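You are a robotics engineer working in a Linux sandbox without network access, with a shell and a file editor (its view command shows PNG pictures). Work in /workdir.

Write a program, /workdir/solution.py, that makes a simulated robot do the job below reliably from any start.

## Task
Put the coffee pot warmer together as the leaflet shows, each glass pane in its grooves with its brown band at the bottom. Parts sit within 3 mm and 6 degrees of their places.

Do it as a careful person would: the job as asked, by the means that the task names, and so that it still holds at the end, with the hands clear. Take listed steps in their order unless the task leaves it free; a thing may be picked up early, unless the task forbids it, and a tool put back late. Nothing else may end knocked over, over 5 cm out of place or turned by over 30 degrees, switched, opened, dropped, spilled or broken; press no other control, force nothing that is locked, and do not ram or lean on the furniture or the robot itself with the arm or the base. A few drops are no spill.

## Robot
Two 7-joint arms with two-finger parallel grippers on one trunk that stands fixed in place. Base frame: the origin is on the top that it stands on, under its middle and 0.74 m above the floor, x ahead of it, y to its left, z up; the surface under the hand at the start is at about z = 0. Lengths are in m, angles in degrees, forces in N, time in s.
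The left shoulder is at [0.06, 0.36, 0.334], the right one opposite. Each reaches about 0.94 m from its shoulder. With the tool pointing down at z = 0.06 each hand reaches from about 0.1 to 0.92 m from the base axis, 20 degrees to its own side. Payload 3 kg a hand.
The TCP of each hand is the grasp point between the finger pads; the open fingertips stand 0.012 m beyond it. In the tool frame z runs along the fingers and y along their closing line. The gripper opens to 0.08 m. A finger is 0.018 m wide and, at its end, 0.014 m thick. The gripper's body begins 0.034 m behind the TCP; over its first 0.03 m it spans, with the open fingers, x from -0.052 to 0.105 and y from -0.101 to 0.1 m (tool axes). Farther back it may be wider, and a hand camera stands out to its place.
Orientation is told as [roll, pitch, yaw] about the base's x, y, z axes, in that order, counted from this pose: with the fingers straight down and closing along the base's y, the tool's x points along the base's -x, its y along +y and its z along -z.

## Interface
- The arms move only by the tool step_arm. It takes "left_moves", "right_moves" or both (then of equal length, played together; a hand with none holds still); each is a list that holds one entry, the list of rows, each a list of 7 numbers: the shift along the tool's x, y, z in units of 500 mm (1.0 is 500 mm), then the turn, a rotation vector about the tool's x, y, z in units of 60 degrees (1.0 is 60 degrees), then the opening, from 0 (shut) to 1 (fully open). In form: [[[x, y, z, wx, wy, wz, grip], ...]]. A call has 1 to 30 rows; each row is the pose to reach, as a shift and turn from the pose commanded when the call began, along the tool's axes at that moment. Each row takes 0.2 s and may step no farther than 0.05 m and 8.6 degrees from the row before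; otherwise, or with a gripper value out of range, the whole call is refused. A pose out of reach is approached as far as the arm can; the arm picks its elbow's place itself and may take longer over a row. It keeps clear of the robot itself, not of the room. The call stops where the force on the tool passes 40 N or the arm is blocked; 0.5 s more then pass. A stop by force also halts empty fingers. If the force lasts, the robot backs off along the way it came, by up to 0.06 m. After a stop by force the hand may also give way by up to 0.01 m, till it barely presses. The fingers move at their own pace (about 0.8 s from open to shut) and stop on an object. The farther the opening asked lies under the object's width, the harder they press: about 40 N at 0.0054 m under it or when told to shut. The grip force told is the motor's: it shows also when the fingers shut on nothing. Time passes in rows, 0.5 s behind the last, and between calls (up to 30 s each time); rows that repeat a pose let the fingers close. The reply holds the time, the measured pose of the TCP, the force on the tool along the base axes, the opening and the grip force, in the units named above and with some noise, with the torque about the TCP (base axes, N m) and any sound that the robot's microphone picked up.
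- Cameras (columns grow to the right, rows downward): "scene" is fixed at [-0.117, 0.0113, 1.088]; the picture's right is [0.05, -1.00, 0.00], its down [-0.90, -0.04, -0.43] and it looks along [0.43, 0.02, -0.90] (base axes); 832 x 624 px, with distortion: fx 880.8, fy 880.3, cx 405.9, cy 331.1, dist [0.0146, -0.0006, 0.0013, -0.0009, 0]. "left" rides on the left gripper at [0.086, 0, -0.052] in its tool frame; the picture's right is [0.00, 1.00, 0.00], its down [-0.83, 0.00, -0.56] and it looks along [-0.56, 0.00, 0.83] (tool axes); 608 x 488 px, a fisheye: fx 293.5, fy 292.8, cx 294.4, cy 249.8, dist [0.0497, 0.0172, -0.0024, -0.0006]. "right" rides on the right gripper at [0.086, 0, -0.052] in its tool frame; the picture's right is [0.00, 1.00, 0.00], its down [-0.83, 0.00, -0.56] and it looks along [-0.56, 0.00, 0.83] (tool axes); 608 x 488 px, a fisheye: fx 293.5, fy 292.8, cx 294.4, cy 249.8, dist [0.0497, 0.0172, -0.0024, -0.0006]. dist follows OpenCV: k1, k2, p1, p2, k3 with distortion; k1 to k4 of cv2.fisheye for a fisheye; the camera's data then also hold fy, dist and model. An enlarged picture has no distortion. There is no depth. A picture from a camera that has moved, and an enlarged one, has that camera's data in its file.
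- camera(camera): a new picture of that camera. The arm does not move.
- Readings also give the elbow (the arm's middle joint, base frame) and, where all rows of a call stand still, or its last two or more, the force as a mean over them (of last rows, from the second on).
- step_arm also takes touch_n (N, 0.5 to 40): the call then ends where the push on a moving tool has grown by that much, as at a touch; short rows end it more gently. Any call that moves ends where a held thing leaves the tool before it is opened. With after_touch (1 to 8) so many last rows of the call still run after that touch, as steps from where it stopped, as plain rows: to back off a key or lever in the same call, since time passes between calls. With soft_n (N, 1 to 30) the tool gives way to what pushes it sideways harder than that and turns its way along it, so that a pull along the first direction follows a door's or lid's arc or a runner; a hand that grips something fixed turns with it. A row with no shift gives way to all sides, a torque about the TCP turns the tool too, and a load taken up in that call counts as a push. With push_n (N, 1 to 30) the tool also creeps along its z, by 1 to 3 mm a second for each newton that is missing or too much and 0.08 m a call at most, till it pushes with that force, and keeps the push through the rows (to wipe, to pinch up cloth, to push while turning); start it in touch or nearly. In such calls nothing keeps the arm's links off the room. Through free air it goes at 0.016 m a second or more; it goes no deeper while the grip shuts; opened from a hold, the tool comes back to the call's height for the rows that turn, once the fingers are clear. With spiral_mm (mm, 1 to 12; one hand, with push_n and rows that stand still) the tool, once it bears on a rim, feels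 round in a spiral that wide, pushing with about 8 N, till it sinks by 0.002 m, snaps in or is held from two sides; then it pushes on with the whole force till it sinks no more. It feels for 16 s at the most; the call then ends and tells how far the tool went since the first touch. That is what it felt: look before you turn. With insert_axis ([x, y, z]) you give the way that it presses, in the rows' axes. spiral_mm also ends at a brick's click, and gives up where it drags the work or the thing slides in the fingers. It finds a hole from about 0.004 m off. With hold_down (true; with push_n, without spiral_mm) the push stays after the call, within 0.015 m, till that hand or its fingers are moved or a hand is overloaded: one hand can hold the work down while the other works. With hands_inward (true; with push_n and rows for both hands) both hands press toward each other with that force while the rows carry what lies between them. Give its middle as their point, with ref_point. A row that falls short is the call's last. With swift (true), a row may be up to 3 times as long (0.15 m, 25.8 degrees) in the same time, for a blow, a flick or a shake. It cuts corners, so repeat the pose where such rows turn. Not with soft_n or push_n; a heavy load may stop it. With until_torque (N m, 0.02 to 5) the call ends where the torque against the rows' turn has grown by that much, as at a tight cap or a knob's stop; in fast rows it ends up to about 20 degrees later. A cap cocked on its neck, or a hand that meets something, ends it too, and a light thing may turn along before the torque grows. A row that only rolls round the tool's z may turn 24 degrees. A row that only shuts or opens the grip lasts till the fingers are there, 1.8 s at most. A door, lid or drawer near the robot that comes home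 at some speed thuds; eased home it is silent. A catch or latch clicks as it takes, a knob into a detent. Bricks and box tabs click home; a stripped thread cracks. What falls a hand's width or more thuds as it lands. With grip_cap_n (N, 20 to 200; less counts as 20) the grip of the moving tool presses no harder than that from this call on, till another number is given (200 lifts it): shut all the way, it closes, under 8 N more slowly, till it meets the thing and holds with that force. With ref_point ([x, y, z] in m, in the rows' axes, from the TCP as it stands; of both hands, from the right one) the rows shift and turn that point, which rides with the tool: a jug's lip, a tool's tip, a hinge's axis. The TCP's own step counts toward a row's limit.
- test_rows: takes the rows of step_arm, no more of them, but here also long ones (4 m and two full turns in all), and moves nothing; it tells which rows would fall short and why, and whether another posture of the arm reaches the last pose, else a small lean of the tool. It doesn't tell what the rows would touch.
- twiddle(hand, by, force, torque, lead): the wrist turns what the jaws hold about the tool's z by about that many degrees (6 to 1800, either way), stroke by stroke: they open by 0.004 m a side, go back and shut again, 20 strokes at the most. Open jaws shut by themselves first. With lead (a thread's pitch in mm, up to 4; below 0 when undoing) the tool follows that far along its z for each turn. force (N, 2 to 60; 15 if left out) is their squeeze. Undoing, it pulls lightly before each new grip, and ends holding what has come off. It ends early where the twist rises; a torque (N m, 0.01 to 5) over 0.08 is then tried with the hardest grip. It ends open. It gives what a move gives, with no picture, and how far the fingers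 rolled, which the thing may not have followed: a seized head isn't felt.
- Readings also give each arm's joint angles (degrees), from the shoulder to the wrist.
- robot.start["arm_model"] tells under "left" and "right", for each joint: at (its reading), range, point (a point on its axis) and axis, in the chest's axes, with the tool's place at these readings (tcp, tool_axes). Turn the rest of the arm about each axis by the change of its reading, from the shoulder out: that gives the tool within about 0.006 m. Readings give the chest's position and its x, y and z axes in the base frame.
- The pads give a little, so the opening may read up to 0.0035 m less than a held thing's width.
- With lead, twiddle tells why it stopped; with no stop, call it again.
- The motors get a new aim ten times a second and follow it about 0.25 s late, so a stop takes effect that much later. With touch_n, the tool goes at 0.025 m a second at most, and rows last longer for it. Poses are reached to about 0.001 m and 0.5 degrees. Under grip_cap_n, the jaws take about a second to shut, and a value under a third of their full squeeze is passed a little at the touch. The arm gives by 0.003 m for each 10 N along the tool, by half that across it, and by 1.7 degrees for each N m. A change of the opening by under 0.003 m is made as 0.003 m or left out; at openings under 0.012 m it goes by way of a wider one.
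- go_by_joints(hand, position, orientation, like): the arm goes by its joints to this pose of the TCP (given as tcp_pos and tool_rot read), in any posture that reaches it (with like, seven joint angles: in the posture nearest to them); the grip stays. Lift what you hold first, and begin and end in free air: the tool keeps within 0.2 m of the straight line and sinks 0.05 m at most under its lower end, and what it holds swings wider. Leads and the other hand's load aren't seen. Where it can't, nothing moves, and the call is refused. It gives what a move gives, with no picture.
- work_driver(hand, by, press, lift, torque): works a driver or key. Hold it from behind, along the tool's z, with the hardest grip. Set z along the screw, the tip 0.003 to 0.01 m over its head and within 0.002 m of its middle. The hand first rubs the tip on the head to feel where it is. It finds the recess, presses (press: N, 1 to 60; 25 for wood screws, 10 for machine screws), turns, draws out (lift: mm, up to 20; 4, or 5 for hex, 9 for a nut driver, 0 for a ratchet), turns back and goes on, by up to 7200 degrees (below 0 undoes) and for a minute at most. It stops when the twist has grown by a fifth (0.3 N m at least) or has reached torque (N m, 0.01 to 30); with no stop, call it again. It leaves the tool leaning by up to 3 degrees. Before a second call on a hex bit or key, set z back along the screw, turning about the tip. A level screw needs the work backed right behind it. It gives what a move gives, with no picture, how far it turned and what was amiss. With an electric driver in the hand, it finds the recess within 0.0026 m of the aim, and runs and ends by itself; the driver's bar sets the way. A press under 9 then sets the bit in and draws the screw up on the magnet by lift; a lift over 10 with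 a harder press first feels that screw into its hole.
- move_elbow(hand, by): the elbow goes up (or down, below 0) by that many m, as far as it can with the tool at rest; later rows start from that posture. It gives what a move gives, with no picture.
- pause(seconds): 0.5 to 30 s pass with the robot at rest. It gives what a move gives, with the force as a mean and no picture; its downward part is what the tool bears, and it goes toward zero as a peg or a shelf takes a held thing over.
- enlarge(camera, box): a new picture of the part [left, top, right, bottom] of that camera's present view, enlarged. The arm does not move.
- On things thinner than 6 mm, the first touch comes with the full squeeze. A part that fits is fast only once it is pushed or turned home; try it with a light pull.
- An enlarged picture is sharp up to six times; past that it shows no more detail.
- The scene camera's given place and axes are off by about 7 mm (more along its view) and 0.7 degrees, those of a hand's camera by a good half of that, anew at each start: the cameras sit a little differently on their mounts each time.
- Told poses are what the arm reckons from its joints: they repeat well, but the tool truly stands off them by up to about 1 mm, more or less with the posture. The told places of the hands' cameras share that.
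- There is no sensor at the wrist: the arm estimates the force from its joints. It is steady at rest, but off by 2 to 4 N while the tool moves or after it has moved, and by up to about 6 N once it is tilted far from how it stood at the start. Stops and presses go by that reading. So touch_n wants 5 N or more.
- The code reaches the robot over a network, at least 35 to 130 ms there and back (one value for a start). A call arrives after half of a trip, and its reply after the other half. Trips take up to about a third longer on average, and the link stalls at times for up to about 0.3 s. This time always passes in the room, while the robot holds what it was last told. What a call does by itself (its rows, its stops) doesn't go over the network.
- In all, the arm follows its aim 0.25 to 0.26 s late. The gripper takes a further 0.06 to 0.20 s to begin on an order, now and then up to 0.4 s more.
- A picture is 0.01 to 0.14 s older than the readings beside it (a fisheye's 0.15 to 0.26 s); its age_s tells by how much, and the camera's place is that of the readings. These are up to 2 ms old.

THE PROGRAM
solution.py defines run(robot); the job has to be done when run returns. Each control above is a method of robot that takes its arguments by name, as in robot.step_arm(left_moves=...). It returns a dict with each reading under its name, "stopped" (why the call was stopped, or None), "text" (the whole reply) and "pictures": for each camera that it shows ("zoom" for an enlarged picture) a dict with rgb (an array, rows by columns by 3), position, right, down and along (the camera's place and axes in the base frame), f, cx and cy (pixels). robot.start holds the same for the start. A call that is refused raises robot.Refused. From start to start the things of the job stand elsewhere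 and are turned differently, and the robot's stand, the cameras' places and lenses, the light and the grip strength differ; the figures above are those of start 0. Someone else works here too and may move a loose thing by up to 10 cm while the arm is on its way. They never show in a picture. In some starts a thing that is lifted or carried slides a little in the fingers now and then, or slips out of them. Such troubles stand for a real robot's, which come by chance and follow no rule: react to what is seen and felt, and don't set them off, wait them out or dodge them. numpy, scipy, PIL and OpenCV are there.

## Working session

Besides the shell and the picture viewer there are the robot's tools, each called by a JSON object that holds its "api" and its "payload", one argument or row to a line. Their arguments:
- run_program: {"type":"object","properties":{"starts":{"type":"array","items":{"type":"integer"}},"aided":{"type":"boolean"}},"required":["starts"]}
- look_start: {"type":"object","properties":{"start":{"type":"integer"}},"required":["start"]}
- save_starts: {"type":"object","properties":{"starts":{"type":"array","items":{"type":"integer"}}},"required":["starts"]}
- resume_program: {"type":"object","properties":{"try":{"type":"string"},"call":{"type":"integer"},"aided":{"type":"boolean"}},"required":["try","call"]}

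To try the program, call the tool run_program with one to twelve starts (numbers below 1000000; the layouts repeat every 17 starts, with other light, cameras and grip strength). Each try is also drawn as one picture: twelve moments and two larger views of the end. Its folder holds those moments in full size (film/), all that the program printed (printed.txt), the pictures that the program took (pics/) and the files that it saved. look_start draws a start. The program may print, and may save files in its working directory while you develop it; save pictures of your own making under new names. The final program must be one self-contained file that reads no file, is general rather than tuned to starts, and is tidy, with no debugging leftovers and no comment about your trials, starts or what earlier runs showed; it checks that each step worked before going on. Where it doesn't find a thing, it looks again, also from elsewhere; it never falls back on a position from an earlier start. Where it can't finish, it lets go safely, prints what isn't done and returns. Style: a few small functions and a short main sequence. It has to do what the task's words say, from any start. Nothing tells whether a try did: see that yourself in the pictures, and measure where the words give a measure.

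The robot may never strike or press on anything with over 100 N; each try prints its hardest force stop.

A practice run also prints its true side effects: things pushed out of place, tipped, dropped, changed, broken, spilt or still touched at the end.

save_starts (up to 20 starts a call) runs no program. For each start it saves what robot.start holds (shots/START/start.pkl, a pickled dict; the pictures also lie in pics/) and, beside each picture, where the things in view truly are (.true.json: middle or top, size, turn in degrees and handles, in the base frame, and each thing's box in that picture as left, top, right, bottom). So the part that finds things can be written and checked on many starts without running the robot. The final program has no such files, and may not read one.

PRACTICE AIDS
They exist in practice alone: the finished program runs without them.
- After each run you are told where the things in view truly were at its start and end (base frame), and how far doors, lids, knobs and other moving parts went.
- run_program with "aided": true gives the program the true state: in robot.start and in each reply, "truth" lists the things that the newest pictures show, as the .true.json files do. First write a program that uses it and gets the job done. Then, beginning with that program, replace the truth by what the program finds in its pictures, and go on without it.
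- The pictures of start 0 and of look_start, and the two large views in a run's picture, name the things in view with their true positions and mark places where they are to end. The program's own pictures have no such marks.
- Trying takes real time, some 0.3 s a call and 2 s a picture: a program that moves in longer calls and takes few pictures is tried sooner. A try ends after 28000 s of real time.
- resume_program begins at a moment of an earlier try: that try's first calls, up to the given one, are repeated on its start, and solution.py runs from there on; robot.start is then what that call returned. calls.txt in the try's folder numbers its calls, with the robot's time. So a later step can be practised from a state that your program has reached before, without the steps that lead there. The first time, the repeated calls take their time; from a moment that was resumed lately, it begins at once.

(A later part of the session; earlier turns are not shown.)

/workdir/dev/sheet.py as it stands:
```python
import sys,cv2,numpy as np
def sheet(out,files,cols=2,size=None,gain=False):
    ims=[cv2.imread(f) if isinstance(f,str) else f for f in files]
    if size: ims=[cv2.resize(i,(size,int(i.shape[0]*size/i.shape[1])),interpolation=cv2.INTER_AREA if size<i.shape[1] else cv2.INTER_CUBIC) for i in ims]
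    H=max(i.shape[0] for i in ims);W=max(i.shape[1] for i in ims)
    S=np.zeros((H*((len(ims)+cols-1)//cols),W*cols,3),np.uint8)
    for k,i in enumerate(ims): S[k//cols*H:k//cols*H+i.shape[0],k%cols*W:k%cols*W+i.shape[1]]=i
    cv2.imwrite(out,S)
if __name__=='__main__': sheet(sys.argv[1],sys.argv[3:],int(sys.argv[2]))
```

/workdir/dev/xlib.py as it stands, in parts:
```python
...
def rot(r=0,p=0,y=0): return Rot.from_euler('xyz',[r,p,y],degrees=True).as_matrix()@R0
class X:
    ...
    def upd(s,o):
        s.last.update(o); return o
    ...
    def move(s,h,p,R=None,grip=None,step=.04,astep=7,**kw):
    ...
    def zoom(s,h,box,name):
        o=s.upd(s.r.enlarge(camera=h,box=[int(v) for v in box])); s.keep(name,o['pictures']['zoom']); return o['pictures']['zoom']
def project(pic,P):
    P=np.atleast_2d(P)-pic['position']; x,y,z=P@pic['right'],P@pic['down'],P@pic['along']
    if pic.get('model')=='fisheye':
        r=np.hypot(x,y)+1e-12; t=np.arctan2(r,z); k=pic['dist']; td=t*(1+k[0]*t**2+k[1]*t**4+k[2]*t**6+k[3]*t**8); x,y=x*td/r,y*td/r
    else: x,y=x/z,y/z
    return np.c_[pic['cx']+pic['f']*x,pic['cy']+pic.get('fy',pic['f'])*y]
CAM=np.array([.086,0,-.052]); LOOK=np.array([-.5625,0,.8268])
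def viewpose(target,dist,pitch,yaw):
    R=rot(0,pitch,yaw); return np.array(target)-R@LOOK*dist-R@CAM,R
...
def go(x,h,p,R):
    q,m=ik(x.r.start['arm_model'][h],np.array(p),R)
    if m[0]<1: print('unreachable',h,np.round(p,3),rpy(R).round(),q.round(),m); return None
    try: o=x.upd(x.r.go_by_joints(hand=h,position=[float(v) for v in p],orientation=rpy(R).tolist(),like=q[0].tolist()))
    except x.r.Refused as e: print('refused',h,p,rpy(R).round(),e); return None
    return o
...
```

View /workdir/tmp/a.png

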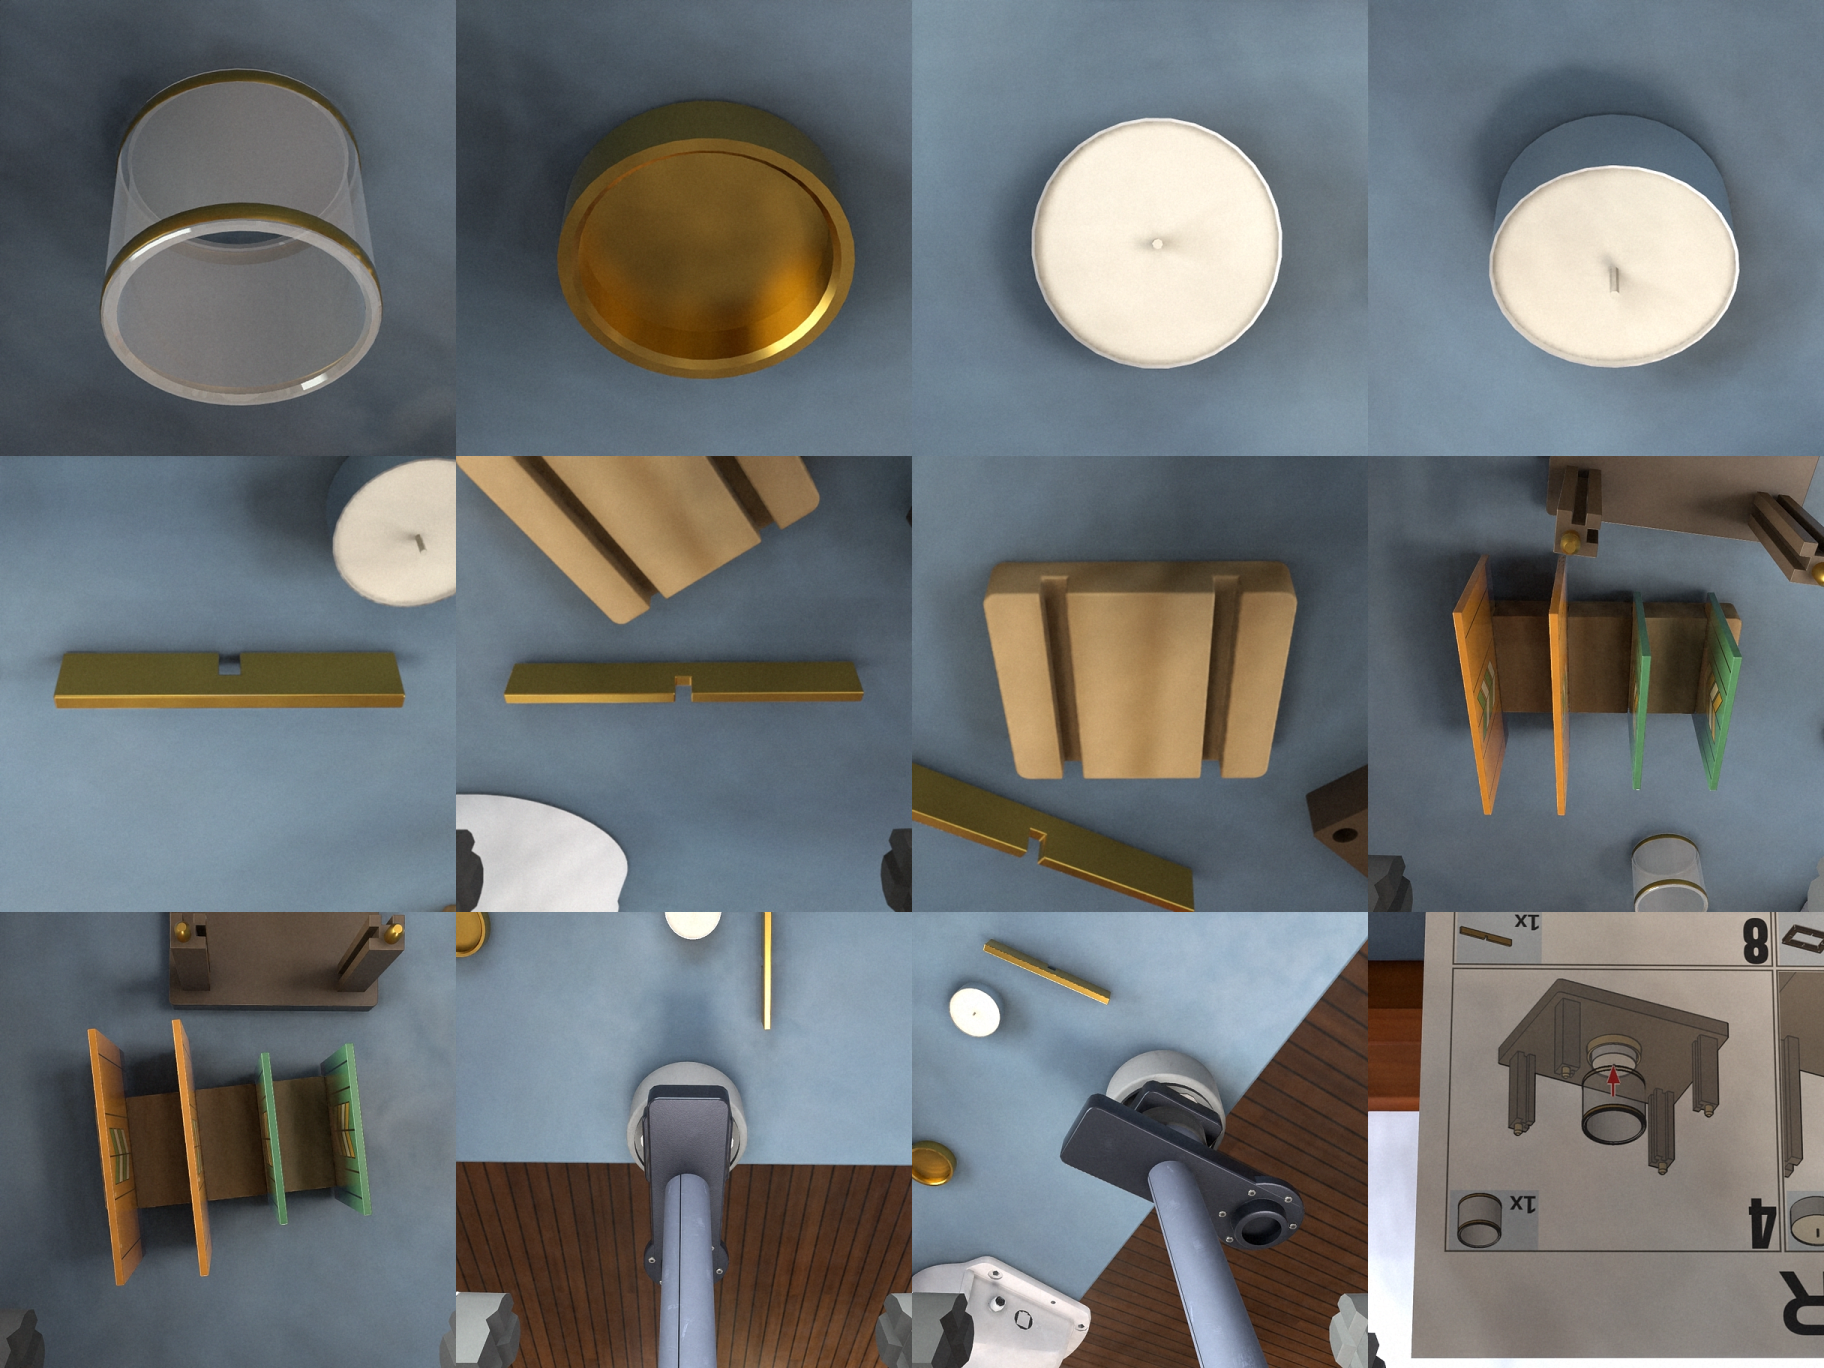

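View /workdir/tmp/b.png

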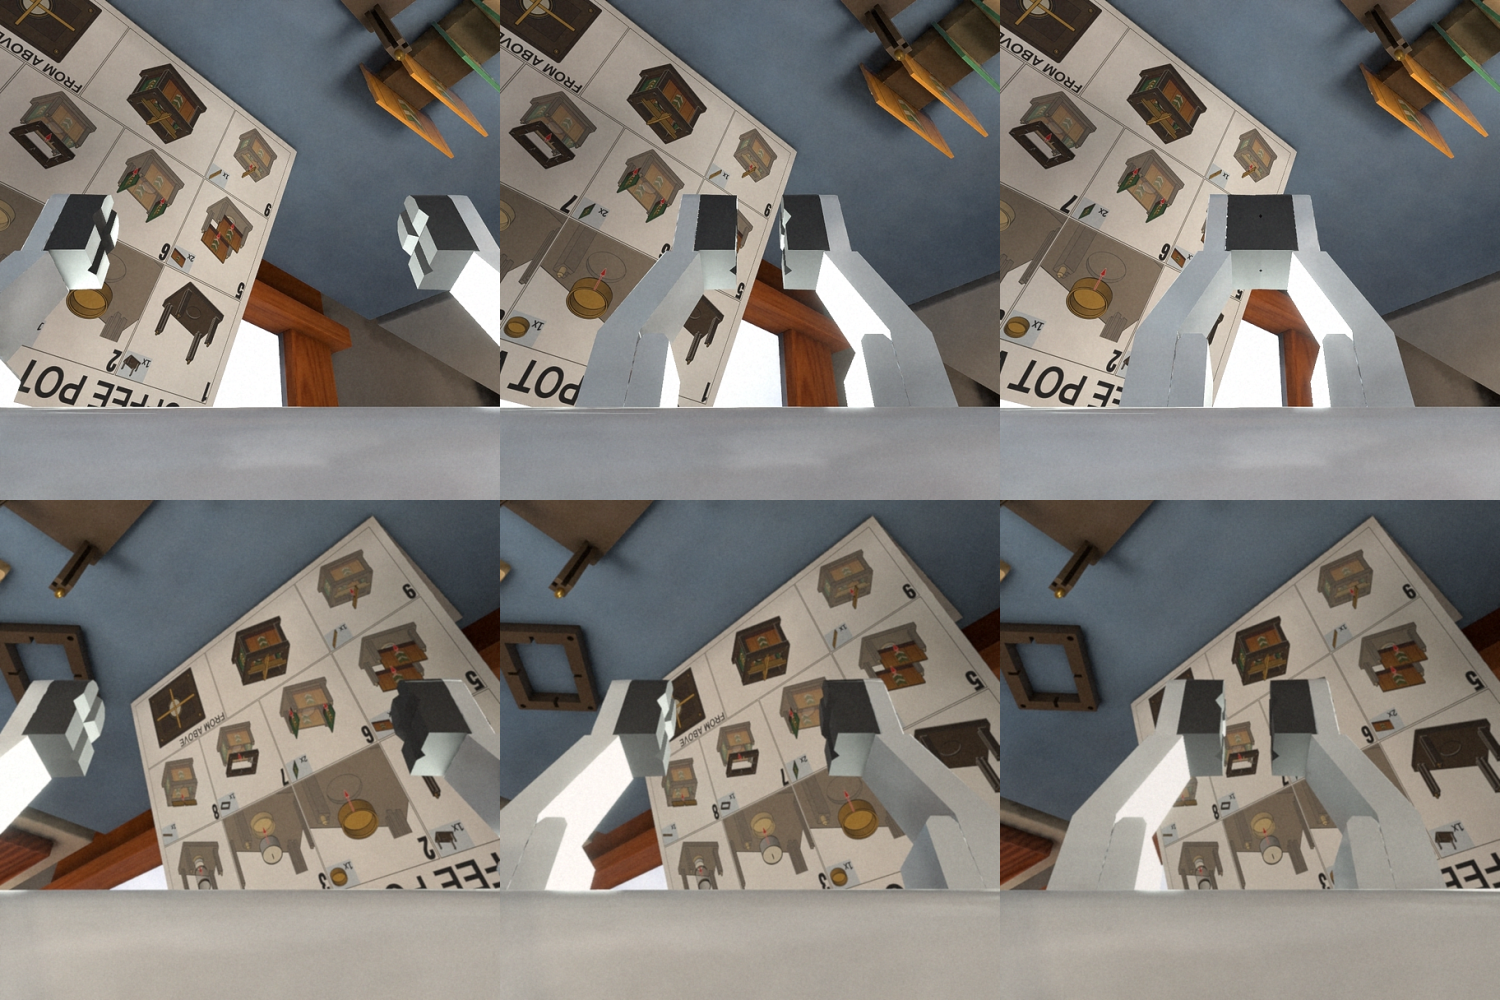

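```bash
cd /workdir
cat > dev/geo.py <<'E'
import numpy as np, cv2, pickle
from scipy.spatial.transform import Rotation as Rot
from scipy.optimize import least_squares
def pose(p=(0,0,0),R=np.eye(3)):
    T=np.eye(4);T[:3,:3]=R;T[:3,3]=p;return T
def twist(d): return pose(d[:3],Rot.from_rotvec(d[3:]).as_matrix())
def flat(x,y,yaw,z=0): return twist(np.array([x,y,z,0,0,np.radians(yaw)]))
def apply(T,P): return P@T[:3,:3].T+T[:3,3]
class V:
    def __init__(s,f):
        d=pickle.load(open(f,'rb'));p=d['pic'];s.last=d['last'];s.name=f
        u,_,vt=np.linalg.svd(np.c_[p['right'],p['down'],p['along']])
        s.T=pose(p['position'],u@vt);s.f=p['f'];s.c=np.array([p['cx'],p['cy']]);s.rgb=p['rgb'];s.img=cv2.GaussianBlur(p['rgb'].astype(np.float32),(0,0),.7)
    def proj(s,P,T):
        Q=apply(np.linalg.inv(T),P);return Q[:,:2]/Q[:,2:]*s.f+s.c
def seg(a,b,n): 
    a,b=np.array(a,float),np.array(b,float);t=(np.arange(n)+.5)[:,None]/n
    return np.c_[a+(b-a)*t,np.tile((b-a)/np.linalg.norm(b-a),(n,1))]
def ring(x,y,r,z,n):
    a=np.arange(n)*2*np.pi/n;return np.c_[x+r*np.cos(a),y+r*np.sin(a),np.full(n,z),-np.sin(a),np.cos(a),0*a]
def loop(pts,z,ns): return np.vstack([seg([*pts[i],z],[*pts[(i+1)%len(pts)],z],ns[i%len(ns)]) for i in range(len(pts))])
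def rect(a,b): return [(a,b),(-a,b),(-a,-b),(a,-b)]
def mirror(E): return np.vstack([E*[i,j,1,i,j,1] for i in(1,-1) for j in(1,-1)])
def mirrorb(B): return [np.sort(np.array(b,float)*[i,j,1],0) for b in B for i in(1,-1) for j in(1,-1)]
def hidden(P,eye,boxes,shrink=.15):
    B=np.array(boxes,float);d=eye-P;d=np.where(abs(d)<1e-9,1e-9,d)
    a=(B[None,:,0]+shrink-P[:,None])/d[:,None];b=(B[None,:,1]-shrink-P[:,None])/d[:,None]
    t0=np.minimum(a,b).max(2);t1=np.maximum(a,b).min(2)
    return ((t1>np.maximum(t0,0))&(t0<1)).any(1)
def offsets(v,uv,n,sig):
    reach=int(2.5*sig+2);st=np.arange(-reach,reach+1);t=n[:,::-1]*[1,-1]
    g=sum(cv2.remap(v.img,*(uv[:,None]+st[:,None]*n[:,None]+k*t[:,None]).astype(np.float32).transpose(2,0,1),cv2.INTER_CUBIC) for k in(-1.5,0,1.5))/3
    d=np.linalg.norm(g[:,2:]-g[:,:-2],axis=2);m=d[:,1:-1];pk=(m>=d[:,2:])&(m>d[:,:-2])
    sub=st[2:-2]+.5*(d[:,2:]-d[:,:-2])/np.maximum(2*m-d[:,2:]-d[:,:-2],1e-6)
    sc=pk*m**2/(m**2+14**2)*np.exp(-.5*(np.where(pk,sub,0)/sig)**2);k=sc.argmax(1);i=np.arange(len(k))
    return np.where(pk[i,k],sub[i,k],0),sc[i,k]
def bundle(model,g0,free,views,T0,C0,fitC=True,sigs=(10,6,4,3,2,1.5,1.2,1),viewsig=(.3,.0005),out=None,objdof=(0,1,2,3,4,5),quiet=False):
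    """units mm"""
    g=dict(g0);nv=len(views)
    def unpack(x):
        gg=dict(g);gg.update(zip(free,x[:len(free)]));y=x[len(free):]
        return gg,T0@twist(y[:6]),[mm(v.T)@C0@twist(y[6:12])@twist(y[12+6*k:18+6*k]) for k,v in enumerate(views)]
    mm=lambda T:pose(T[:3,3]*1000,T[:3,:3])
    x=np.r_[[g[k] for k in free],np.zeros(12+6*nv)]
    pri=np.r_[[3.]*len(free),[5,5,5 if fitC else 1,.01,.01,.05],[5,5,5,.02,.02,.02] if fitC else [1e-3]*3+[1e-6]*3,np.tile([viewsig[0]]*3+[viewsig[1]]*3,nv)];x0=x.copy()
    for sig in sigs:
        gg,T,Cs=unpack(x);E,B=model(gg);obs=[]
        for v,C in zip(views,Cs):
            P=apply(T,E[:,:3]);uv=v.proj(P,C);t=v.proj(P+E[:,3:]@T[:3,:3].T*.1,C)-uv;t/=np.linalg.norm(t,axis=1)[:,None];n=t[:,::-1]*[1,-1]
            eye=apply(np.linalg.inv(T),C[:3,3]);ok=(uv>5).all(1)&(uv<602).all(1)&~(B(E[:,:3],eye) if callable(B) else hidden(E[:,:3],eye,B))
            o,w=offsets(v,uv[ok],n[ok],sig);obs.append((ok,uv[ok]+o[:,None]*n[ok],n[ok],w))
        def res(x):
            gg,T,Cs=unpack(x);P=apply(T,model(gg)[0][:,:3])
            return np.concatenate([((v.proj(P[ok],C)-q)*n).sum(1)*np.sqrt(w)/sig for v,C,(ok,q,n,w) in zip(views,Cs,obs)]+[(x-x0)/pri])
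        x=least_squares(res,x,x_scale=pri,max_nfev=3).x
    gg,T,Cs=unpack(x);y=x[len(free):]
    if not quiet:
        print({k:round(float(gg[k]),2) for k in free});print('obj',T[:3,3].round(2),Rot.from_matrix(T[:3,:3]).as_euler('xyz',degrees=True).round(2),'mount',y[6:9].round(2),np.degrees(y[9:12]).round(3))
        print('view dev mm',np.abs(y[12:].reshape(-1,6)[:,:3]).max().round(2),'deg',np.degrees(np.abs(y[12:].reshape(-1,6)[:,3:]).max()).round(3),'support',[round(float(o[3].mean()),2) for o in obs])
    ims=[]
    for v,C,(ok,q,n,w) in zip(views,Cs,obs):
        im=cv2.resize(v.rgb[...,::-1],None,fx=2,fy=2,interpolation=cv2.INTER_CUBIC);uv=v.proj(apply(T,model(gg)[0][ok,:3]),C)
        for p,ww in zip(uv,w): cv2.circle(im,(int((p[0]*2+.5)*16),int((p[1]*2+.5)*16)),20,(0,255,0) if ww>.4 else (0,0,255),-1,cv2.LINE_AA,4)
        ims.append(im)
    return gg,T,C0@twist(y[6:12]),ims
def base_model(g):
    a,b,s,w,d=g['ox'],g['oy'],g['s'],g['gw']/2,g['gd'];cx,cy=a-g['gc'],b-g['gc'];ix,iy=a-s,b-s
    o=[(a,b),(ix,b),(ix,cy+w),(ix+d,cy+w),(ix+d,cy-w),(ix,cy-w),(ix,iy),(cx-w,iy),(cx-w,iy+d),(cx+w,iy+d),(cx+w,iy),(a,iy)]
    post=np.vstack([loop(o,g['zt'],[6,2,2,2,2,2,2,2,2,2,2,6]),loop(o,g['zp'],[4,1,1,1,1,1,1,1,1,1,1,4])]+[seg([*o[i],g['zp']],[*o[i],g['zt']],12) for i in(0,1,2,5,6,7,10,11)]+[ring(g['px'],g['py'],g['pr'],g['zpeg'],8)])
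    E=np.vstack([mirror(post),loop(rect(g['L'],g['W']),g['zp'],[30,24]),loop(rect(g['L0'],g['W0']),0,[30,24]),ring(0,0,g['rr'],g['zp'],40)])
    B=mirrorb([[(ix,cy+w,0),(a,b,g['zt'])],[(cx+w,iy,0),(a,b,g['zt'])],[(ix+d,iy+d,0),(a,b,g['zt'])],[(ix,iy,0),(cx-w,cy-w,g['zt'])],[(g['px']-3,g['py']-3,0),(g['px']+3,g['py']+3,g['zpeg']-2)]])+[[(-g['L'],-g['W'],0),(g['L'],g['W'],g['zp'])]]
    return E,B
E
cat > dev/m1.py <<'E'
import sys;sys.path.append('dev')
from geo import *;from sheet import sheet
import glob
g=dict(ox=75,oy=55,s=16,gw=5.5,gd=4.5,gc=8,zt=83,zp=14,px=69,py=49,pr=2,zpeg=93,L=81,W=61,L0=81,W0=61,rr=23.7)
out={}
for h in('right','left'):
    vs=[V(f) for f in sorted(glob.glob(f'runs/003_start0/base_{h}*.pkl'))]
    _,T,C,ims=bundle(base_model,g,[],vs,flat(315,-30,-90),np.eye(4),sigs=(14,12,10,8,6,5,4,3))
    g,T,C,ims=bundle(base_model,g,list(g),vs,T,C,sigs=(4,3,2,2,1.5,1,1,1));out[h]=C
    print(C[:3,3],Rot.from_matrix(C[:3,:3]).as_rotvec(degrees=True))
    if h=='right': sheet('tmp/a.png',[ims[0][200:1000,100:1100],ims[2][200:1000,100:1100]],2)
pickle.dump(out,open('tmp/C.pkl','wb'))
E
time python3 dev/m1.py
```

```text
{}
obj [ 3.1472e+02 -3.0560e+01 -3.1000e-01] [  0.14  -0.11 -90.05] mount [-2.5  -3.45 -9.46] [-0.387  0.101 -0.23 ]
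view dev mm 0.69 deg 0.045 support [0.73, 0.72, 0.67, 0.68, 0.73, 0.76, 0.67, 0.75]
{'ox': 72.89, 'oy': 52.88, 's': 15.8, 'gw': 5.05, 'gd': 4.39, 'gc': 7.9, 'zt': 84.13, 'zp': 14.27, 'px': 67.02, 'py': 46.99, 'pr': 1.91, 'zpeg': 93.2, 'L': 80.76, 'W': 60.92, 'L0': 80.75, 'W0': 61.0, 'rr': 23.85}
obj [314.66 -30.39  -1.5 ] [ 1.000e-02  1.000e-02 -9.013e+01] mount [-0.75  1.46  6.91] [0.269 0.149 0.095]
view dev mm 0.73 deg 0.165 support [0.76, 0.76, 0.72, 0.75, 0.76, 0.78, 0.73, 0.77]
[-3.23083957 -1.93470041 -2.55379181] [-0.11800248  0.24996945 -0.13567658]
{}
obj [315.64 -30.3   -0.35] [ 4.000e-02 -8.000e-02 -8.979e+01] mount [ 0.52  3.72 -0.11] [ 0.349 -0.04   0.059]
view dev mm 0.41 deg 0.037 support [0.76, 0.74, 0.69, 0.78, 0.75, 0.78, 0.73, 0.77]
{'ox': 72.72, 'oy': 52.75, 's': 15.75, 'gw': 4.93, 'gd': 4.29, 'gc': 7.86, 'zt': 83.24, 'zp': 13.16, 'px': 66.78, 'py': 46.83, 'pr': 1.93, 'zpeg': 92.64, 'L': 80.71, 'W': 60.92, 'L0': 80.85, 'W0': 61.0, 'rr': 23.84}
obj [315.69 -30.33   0.62] [ 3.000e-02 -1.300e-01 -8.983e+01] mount [ 0.08 -0.06  0.46] [-0.02  -0.01   0.038]
view dev mm 0.46 deg 0.119 support [0.71, 0.69, 0.62, 0.71, 0.68, 0.74, 0.68, 0.71]
[0.59866989 3.65762312 0.34614302] [ 0.3290624  -0.0504969   0.09700598]
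real	0m14.851s
user	0m21.756s
sys	0m0.380s
```

View /workdir/tmp/a.png

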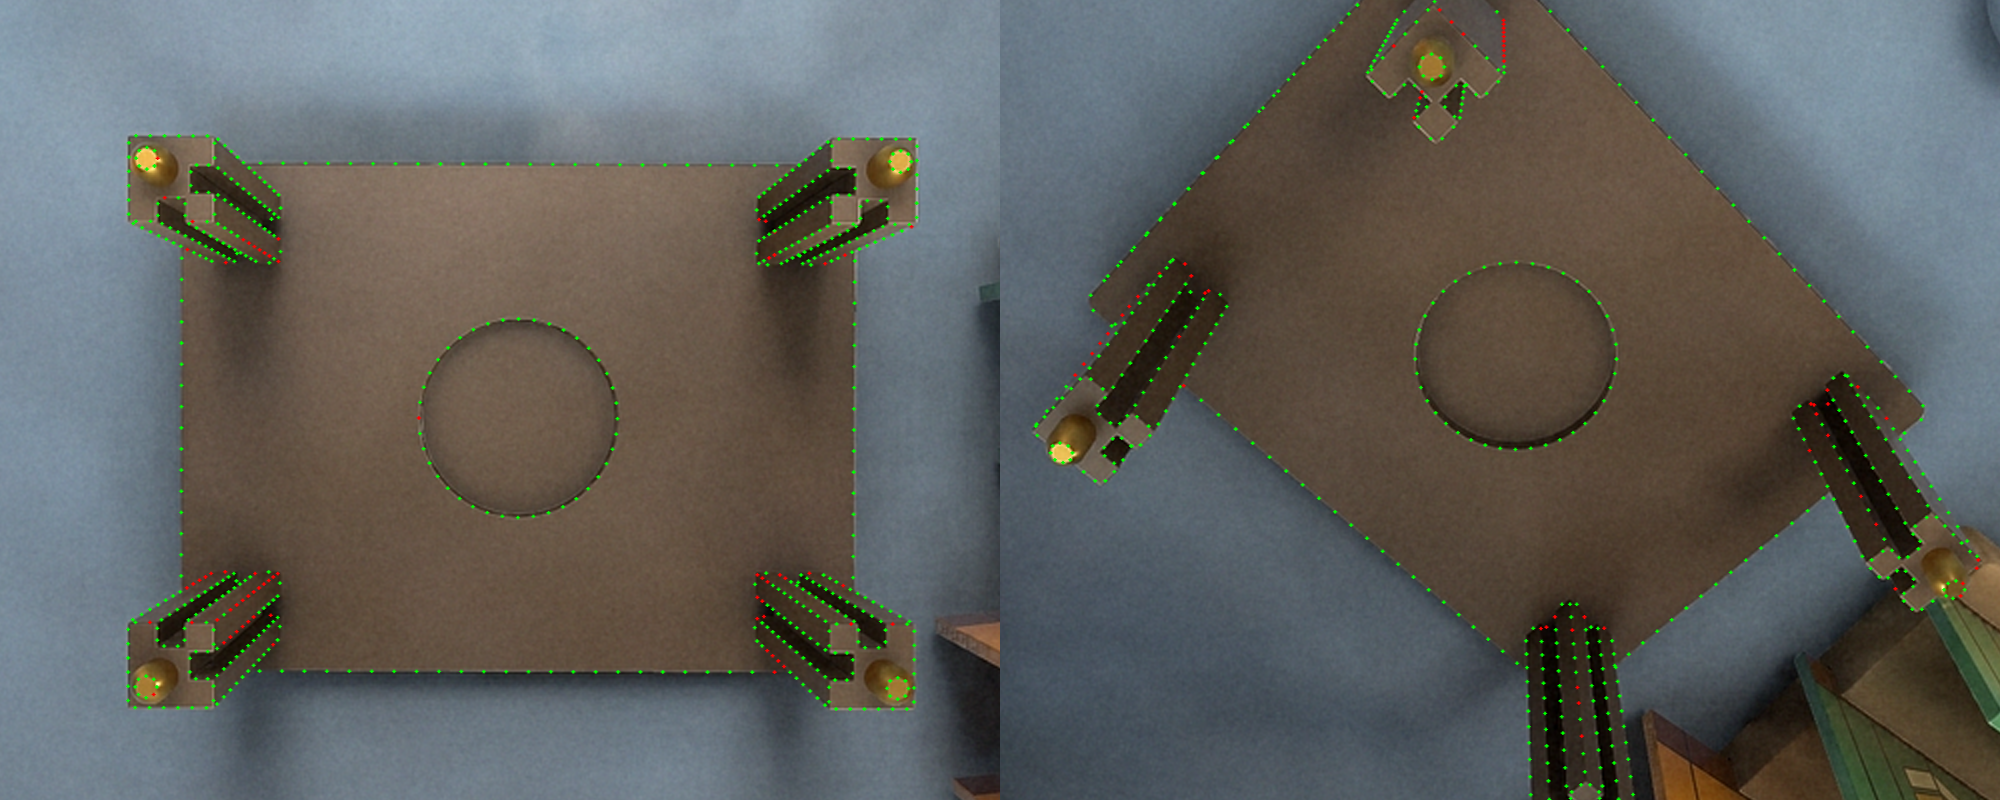

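```bash
cd /workdir; cat > dev/m2.py <<'E'
import sys;sys.path.append('dev')
from geo import *;from sheet import sheet
import glob
np.set_printoptions(suppress=True)
C=pickle.load(open('tmp/C.pkl','rb'))
L=lambda *n:[V(f'runs/003_start0/{k}.pkl' if k[0]!='@' else f'runs/002_start0/{k[1:]}.pkl') for k in n]
g=dict(ox=73,oy=53,s=16,gw=5.2,gd=4.5,gc=8,zt=84,zp=14,px=67,py=47,pr=2,zpeg=93.2,L=81,W=61,L0=81,W0=61,rr=23.85)
bundle(base_model,g,['s','gw','gd','gc','pr','zpeg'],L('@post_z','@post_top_z'),flat(314.7,-30.4,-90.1,-1.3),C['right'],False,sigs=(14,10,8,6,4,3,2,1.5,1.5))
def frame_model(g):
    a,b,w,d=g['ia'],g['ib'],g['sw']/2,g['sd'];z=g['z']
    q=[(a+d,0.001),(a+d,w),(a,w),(a,b),(w,b),(w,b+d),(0.001,b+d)]
    E=[seg([*q[i],z],[*q[i+1],z],n) for i,n in enumerate([2,5,10,14,5,2])]+[ring(g['hx'],g['hy'],g['hr'],z,16),seg([a,b,0],[a,0,0],10),seg([a,b,0],[0,b,0],14),seg([a,b,0],[a,b,z],5),seg([a,w,g['zs']],[a,0,g['zs']],3),seg([w,b,g['zs']],[0,b,g['zs']],3)]
    E=np.vstack([mirror(np.vstack(E)),loop(rect(g['L'],g['W']),z,[30,24]),loop(rect(g['L'],g['W']),0,[30,24])])
    B=mirrorb([[(a,w,0),(g['L'],g['W'],z)],[(w,b,0),(g['L'],g['W'],z)],[(a,-5,0),(g['L'],5,g['zs'])],[(-5,b,0),(5,g['W'],g['zs'])],[(a+d,-5,0),(g['L'],5,z)],[(-5,b+d,0),(5,g['W'],z)]])
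    return E,B
g=dict(ia=55,ib=35,sw=6,sd=13,z=16,hx=67,hy=47,hr=4.2,L=75,W=55,zs=6)
vs=L('frame0','frame1','frame2','frame3','@frame_top_z','@frame_obl_z')
_,T,_,ims=bundle(frame_model,g,[],vs,flat(422,-301,-48,-1),C['right'],False,sigs=(8,6,4,3),quiet=True)
g,T,_,ims=bundle(frame_model,g,list(g),vs,T,C['right'],False,sigs=(5,4,3,2,1.5,1,1));show=[ims[1],ims[2]]
def round_model(g):
    E=[ring(0,0,g['r'],g['h'],48),ring(0,0,g['r0'],0,48)]+[ring(0,0,g['r'+k],g.get('h'+k,g['h']),48) for k in 'abc' if 'r'+k in g]
    def hid(P,eye):
        d=eye-P;out=(P[:,:2]*d[:,:2]).sum(1)>0;low=P[:,2]<g['h']-.01;outer=np.hypot(P[:,0],P[:,1])>min(g['r'],g['r0'])-.1
        return low&(outer!=out)
    return np.vstack(E),hid
for n,vs,T,g in[('cup',L('cup1'),flat(158,165,0,-1),dict(r=23,r0=23,h=12,ra=21,rb=19.7,hb=10.7)),('tealight',L('tealight0','tealight1'),flat(169,-2,0,-1),dict(r=19,r0=19,h=16)),('chimney',L('chimney1'),flat(263,312,0,-1),dict(r=26.4,r0=26.4,h=46,ra=23.6))]:
    _,T,_,ims=bundle(round_model,g,[],vs,T,C['right'],False,sigs=(20,14,8,6,4,3),quiet=True)
    print(n);g,T,_,ims=bundle(round_model,g,[k for k in g if k!='r'],vs,T,C['right'],False,sigs=(5,4,3,2,1.5,1,1));show.append(ims[-1])
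def bar_model(up):
    def m(g):
        l,t,h,w,d=g['l'],g['t'],g['h'],g['nw']/2,g['nd'];z0,z1,z2=(0,h,h-d) if up else (h,0,d)
        q=[(0,z0),(l,z0),(l,z1),(w,z1),(w,z2),(0,z2)]
        E=[seg([q[i][0],t,q[i][1]],[q[i+1][0],t,q[i+1][1]],n) for i,n in enumerate([16,6,16,5,3])]+[seg([x,0,z],[x,t,z],2) for x,z in q[1:5]]
        return mirror(np.vstack(E)),mirrorb([[(w,-t,0),(l,t,h)],[(-l,-t,z0),(l,t,z2)]])
    return m
for n,up,h,vs,T,l in[('long',1,'left',L('longbar1'),flat(238,-292,-35),67.5),('short',0,'left',L('shortbar1'),flat(132,-56,6),47.5),('long',1,'right',L('@longbar_z'),flat(238,-292,-35),67.5)]:
    g=dict(l=l,t=2.5,h=18,nw=6,nd=9)
    _,T,_,ims=bundle(bar_model(up),g,[],vs,T,C[h],False,sigs=(10,8,6,4,3),quiet=True)
    print(n);g,T,_,ims=bundle(bar_model(up),g,['t','nw','nd'],vs,T,C[h],False,sigs=(4,3,2,1.5,1,1));show.append(ims[-1])
sheet('tmp/a.png',show[:6],3,660)
E
time python3 dev/m2.py | grep -v '^view'
```

```text
{'s': 15.87, 'gw': 5.21, 'gd': 4.46, 'gc': 8.0, 'pr': 1.91, 'zpeg': 93.22}
obj [315.49 -31.02  -1.82] [  0.09  -0.26 -90.3 ] mount [-0. -0. -0.] [0. 0. 0.]
{'ia': 55.82, 'ib': 35.89, 'sw': 5.83, 'sd': 11.95, 'z': 15.93, 'hx': 66.85, 'hy': 46.87, 'hr': 4.08, 'L': 74.82, 'W': 54.87, 'zs': 0.01}
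obj [ 421.42 -301.51   -0.42] [  0.02  -0.07 -48.14] mount [ 0. -0. -0.] [ 0.  0. -0.]
cup
{'r0': 22.93, 'h': 12.25, 'ra': 20.96, 'rb': 19.85, 'hb': 11.02}
obj [157.18 164.94  -1.09] [0.06 0.06 0.  ] mount [-0.  0. -0.] [-0.  0.  0.]
tealight
{'r0': 19.0, 'h': 15.49}
obj [168.9   -2.75   0.9 ] [0.08 0.33 0.03] mount [-0. -0.  0.] [ 0. -0.  0.]
chimney
{'r0': 25.73, 'h': 45.73, 'ra': 23.32}
obj [262.43 310.2   -0.64] [0.7  0.2  0.11] mount [-0. -0.  0.] [ 0. -0. -0.]
long
{'t': 2.35, 'nw': 6.28, 'nd': 9.67}
obj [ 237.17 -293.63   -0.96] [ -1.51   0.01 -34.49] mount [ 0.  0. -0.] [ 0. -0. -0.]
short
{'t': 2.61, 'nw': 6.09, 'nd': 10.12}
obj [133.07 -58.06  -1.42] [-0.22  0.2   5.65] mount [ 0.  0. -0.] [-0.  0.  0.]
long
{'t': 2.36, 'nw': 6.32, 'nd': 9.62}
obj [ 237.67 -291.42   -2.45] [  0.36   0.2  -34.99] mount [-0.  0. -0.] [-0. -0. -0.]
real	0m6.429s
user	0m8.474s
sys	0m0.168s
```

View /workdir/tmp/a.png

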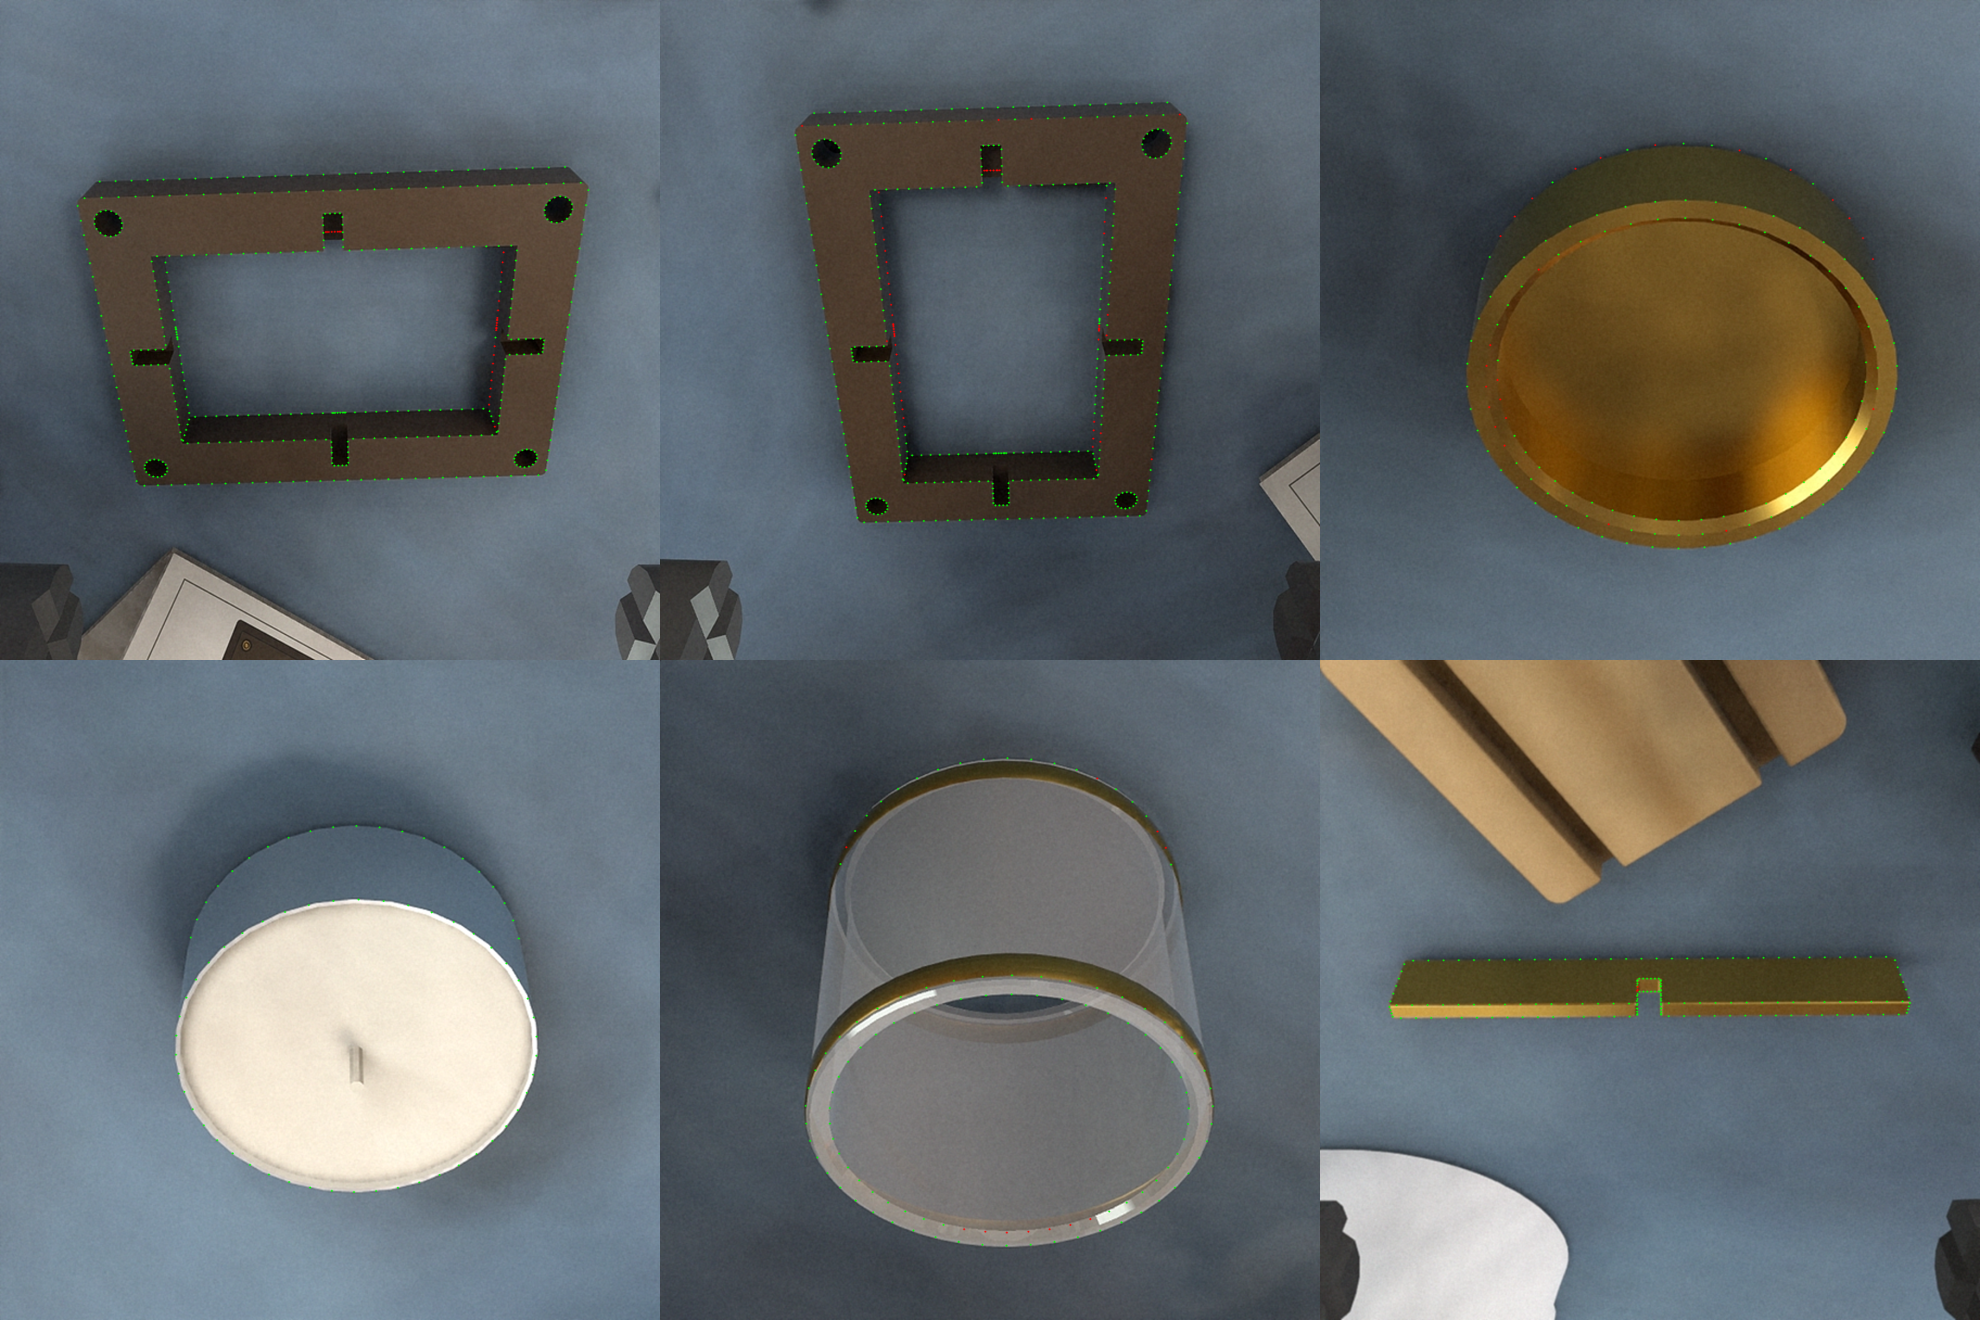

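```bash
cd /workdir
cat dev/xlib.py > solution.py; cat >> solution.py <<'E'
def run(robot):
    x=X(robot)
    pickle.dump(robot.start['truth'],open('truth0.pkl','wb'))
    T={t['name']:t for t in robot.start['truth']}
    pics={h:robot.start['pictures'][h] for h in('left','right')}
    def now(h):
        p,R=x.pose(h); d=dict(pics[h]); d['position']=p+R@CAM; d['right']=R[:,1]; d['along']=R@LOOK; d['down']=np.cross(d['along'],d['right']); return d
    def box(h,P):
        uv=project(now(h),P); return np.clip([*uv.min(0),*uv.max(0)],0,[608,488]*2)
    def survey(h,y,k):
        p,R=viewpose([.31,y,0],.44,34,0); o=go(x,h,p,R)
        if o is None: return
        x.upd(robot.pause(seconds=.5))
        x.zoom(h,box(h,[[a,y+b,0] for a in(.03,.58) for b in(-.27,.27)]),f'survey{k}')
        T.update({t['name']:t for t in x.last['truth']})
    def park(h):
        s=1 if h=='left' else -1
        if go(x,h,[.2,.68*s,.4],rot(0,0,66*s)) is None: print('no park')
    for h in('left','right'):
        p,R=x.pose(h); x.move(h,[p[0],p[1],.37])
    survey('left',.39,0); park('left')
    survey('right',.13,1);survey('right',-.13,2);survey('right',-.39,3)
    c=np.array(T['bronze warmer base']['centre'])
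    B=[c+[a,b,z] for a in(-.065,.065) for b in(-.085,.085) for z in(-.05,.05)]
    for h in('right','left'):
        sh=np.array([.06,.36 if h=='left' else -.36]);d=c[:2]-sh;az=np.degrees(np.arctan2(d[1],d[0]));r=np.linalg.norm(d)
        p=np.r_[sh+d/r*max(r,.38),.24]
        for k,ya in enumerate([-60,60,160]):
            if go(x,h,p,rot(0,0,az+ya*(1 if h=='right' else -1))) is None: continue
            x.upd(robot.pause(seconds=.5)); x.zoom(h,box(h,B),f'cal_{h}{k}')
        for g in(1.,0.):
            x.move(h,x.pose(h)[0],grip=g); x.upd(robot.pause(seconds=.5)); x.zoom(h,[170,310,420,410] if g else [240,300,350,410],f'fing_{h}{int(g*100)}')
        x.move(h,x.pose(h)[0],grip=1.)
        park(h)
    h='right'
    if abs(robot.start['left_tcp_pos'][0]-.5395)<.03 and abs(c[1]+.03)<.01:
        go(x,h,[.315,-.03,.22],rot(0,0,90))
        for tgt in([.315,-.03,.22],[.315,-.03,.17],[.3154,-.03,.17],[.3154,-.0297,.17],[.315,-.03,.12]):
            for k in range(4):
                o=x.move(h,tgt,rot(0,0,90),step=.01); a=(np.array(o[h+'_tcp_pos'])-tgt)*1000
                o=x.upd(robot.pause(seconds=.5));print(tgt,k,a.round(1),((np.array(o[h+'_tcp_pos'])-tgt)*1000).round(1),o[h+'_tool_rot'],o[h+'_contact_force'])
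E
```

```text
(no output)
```

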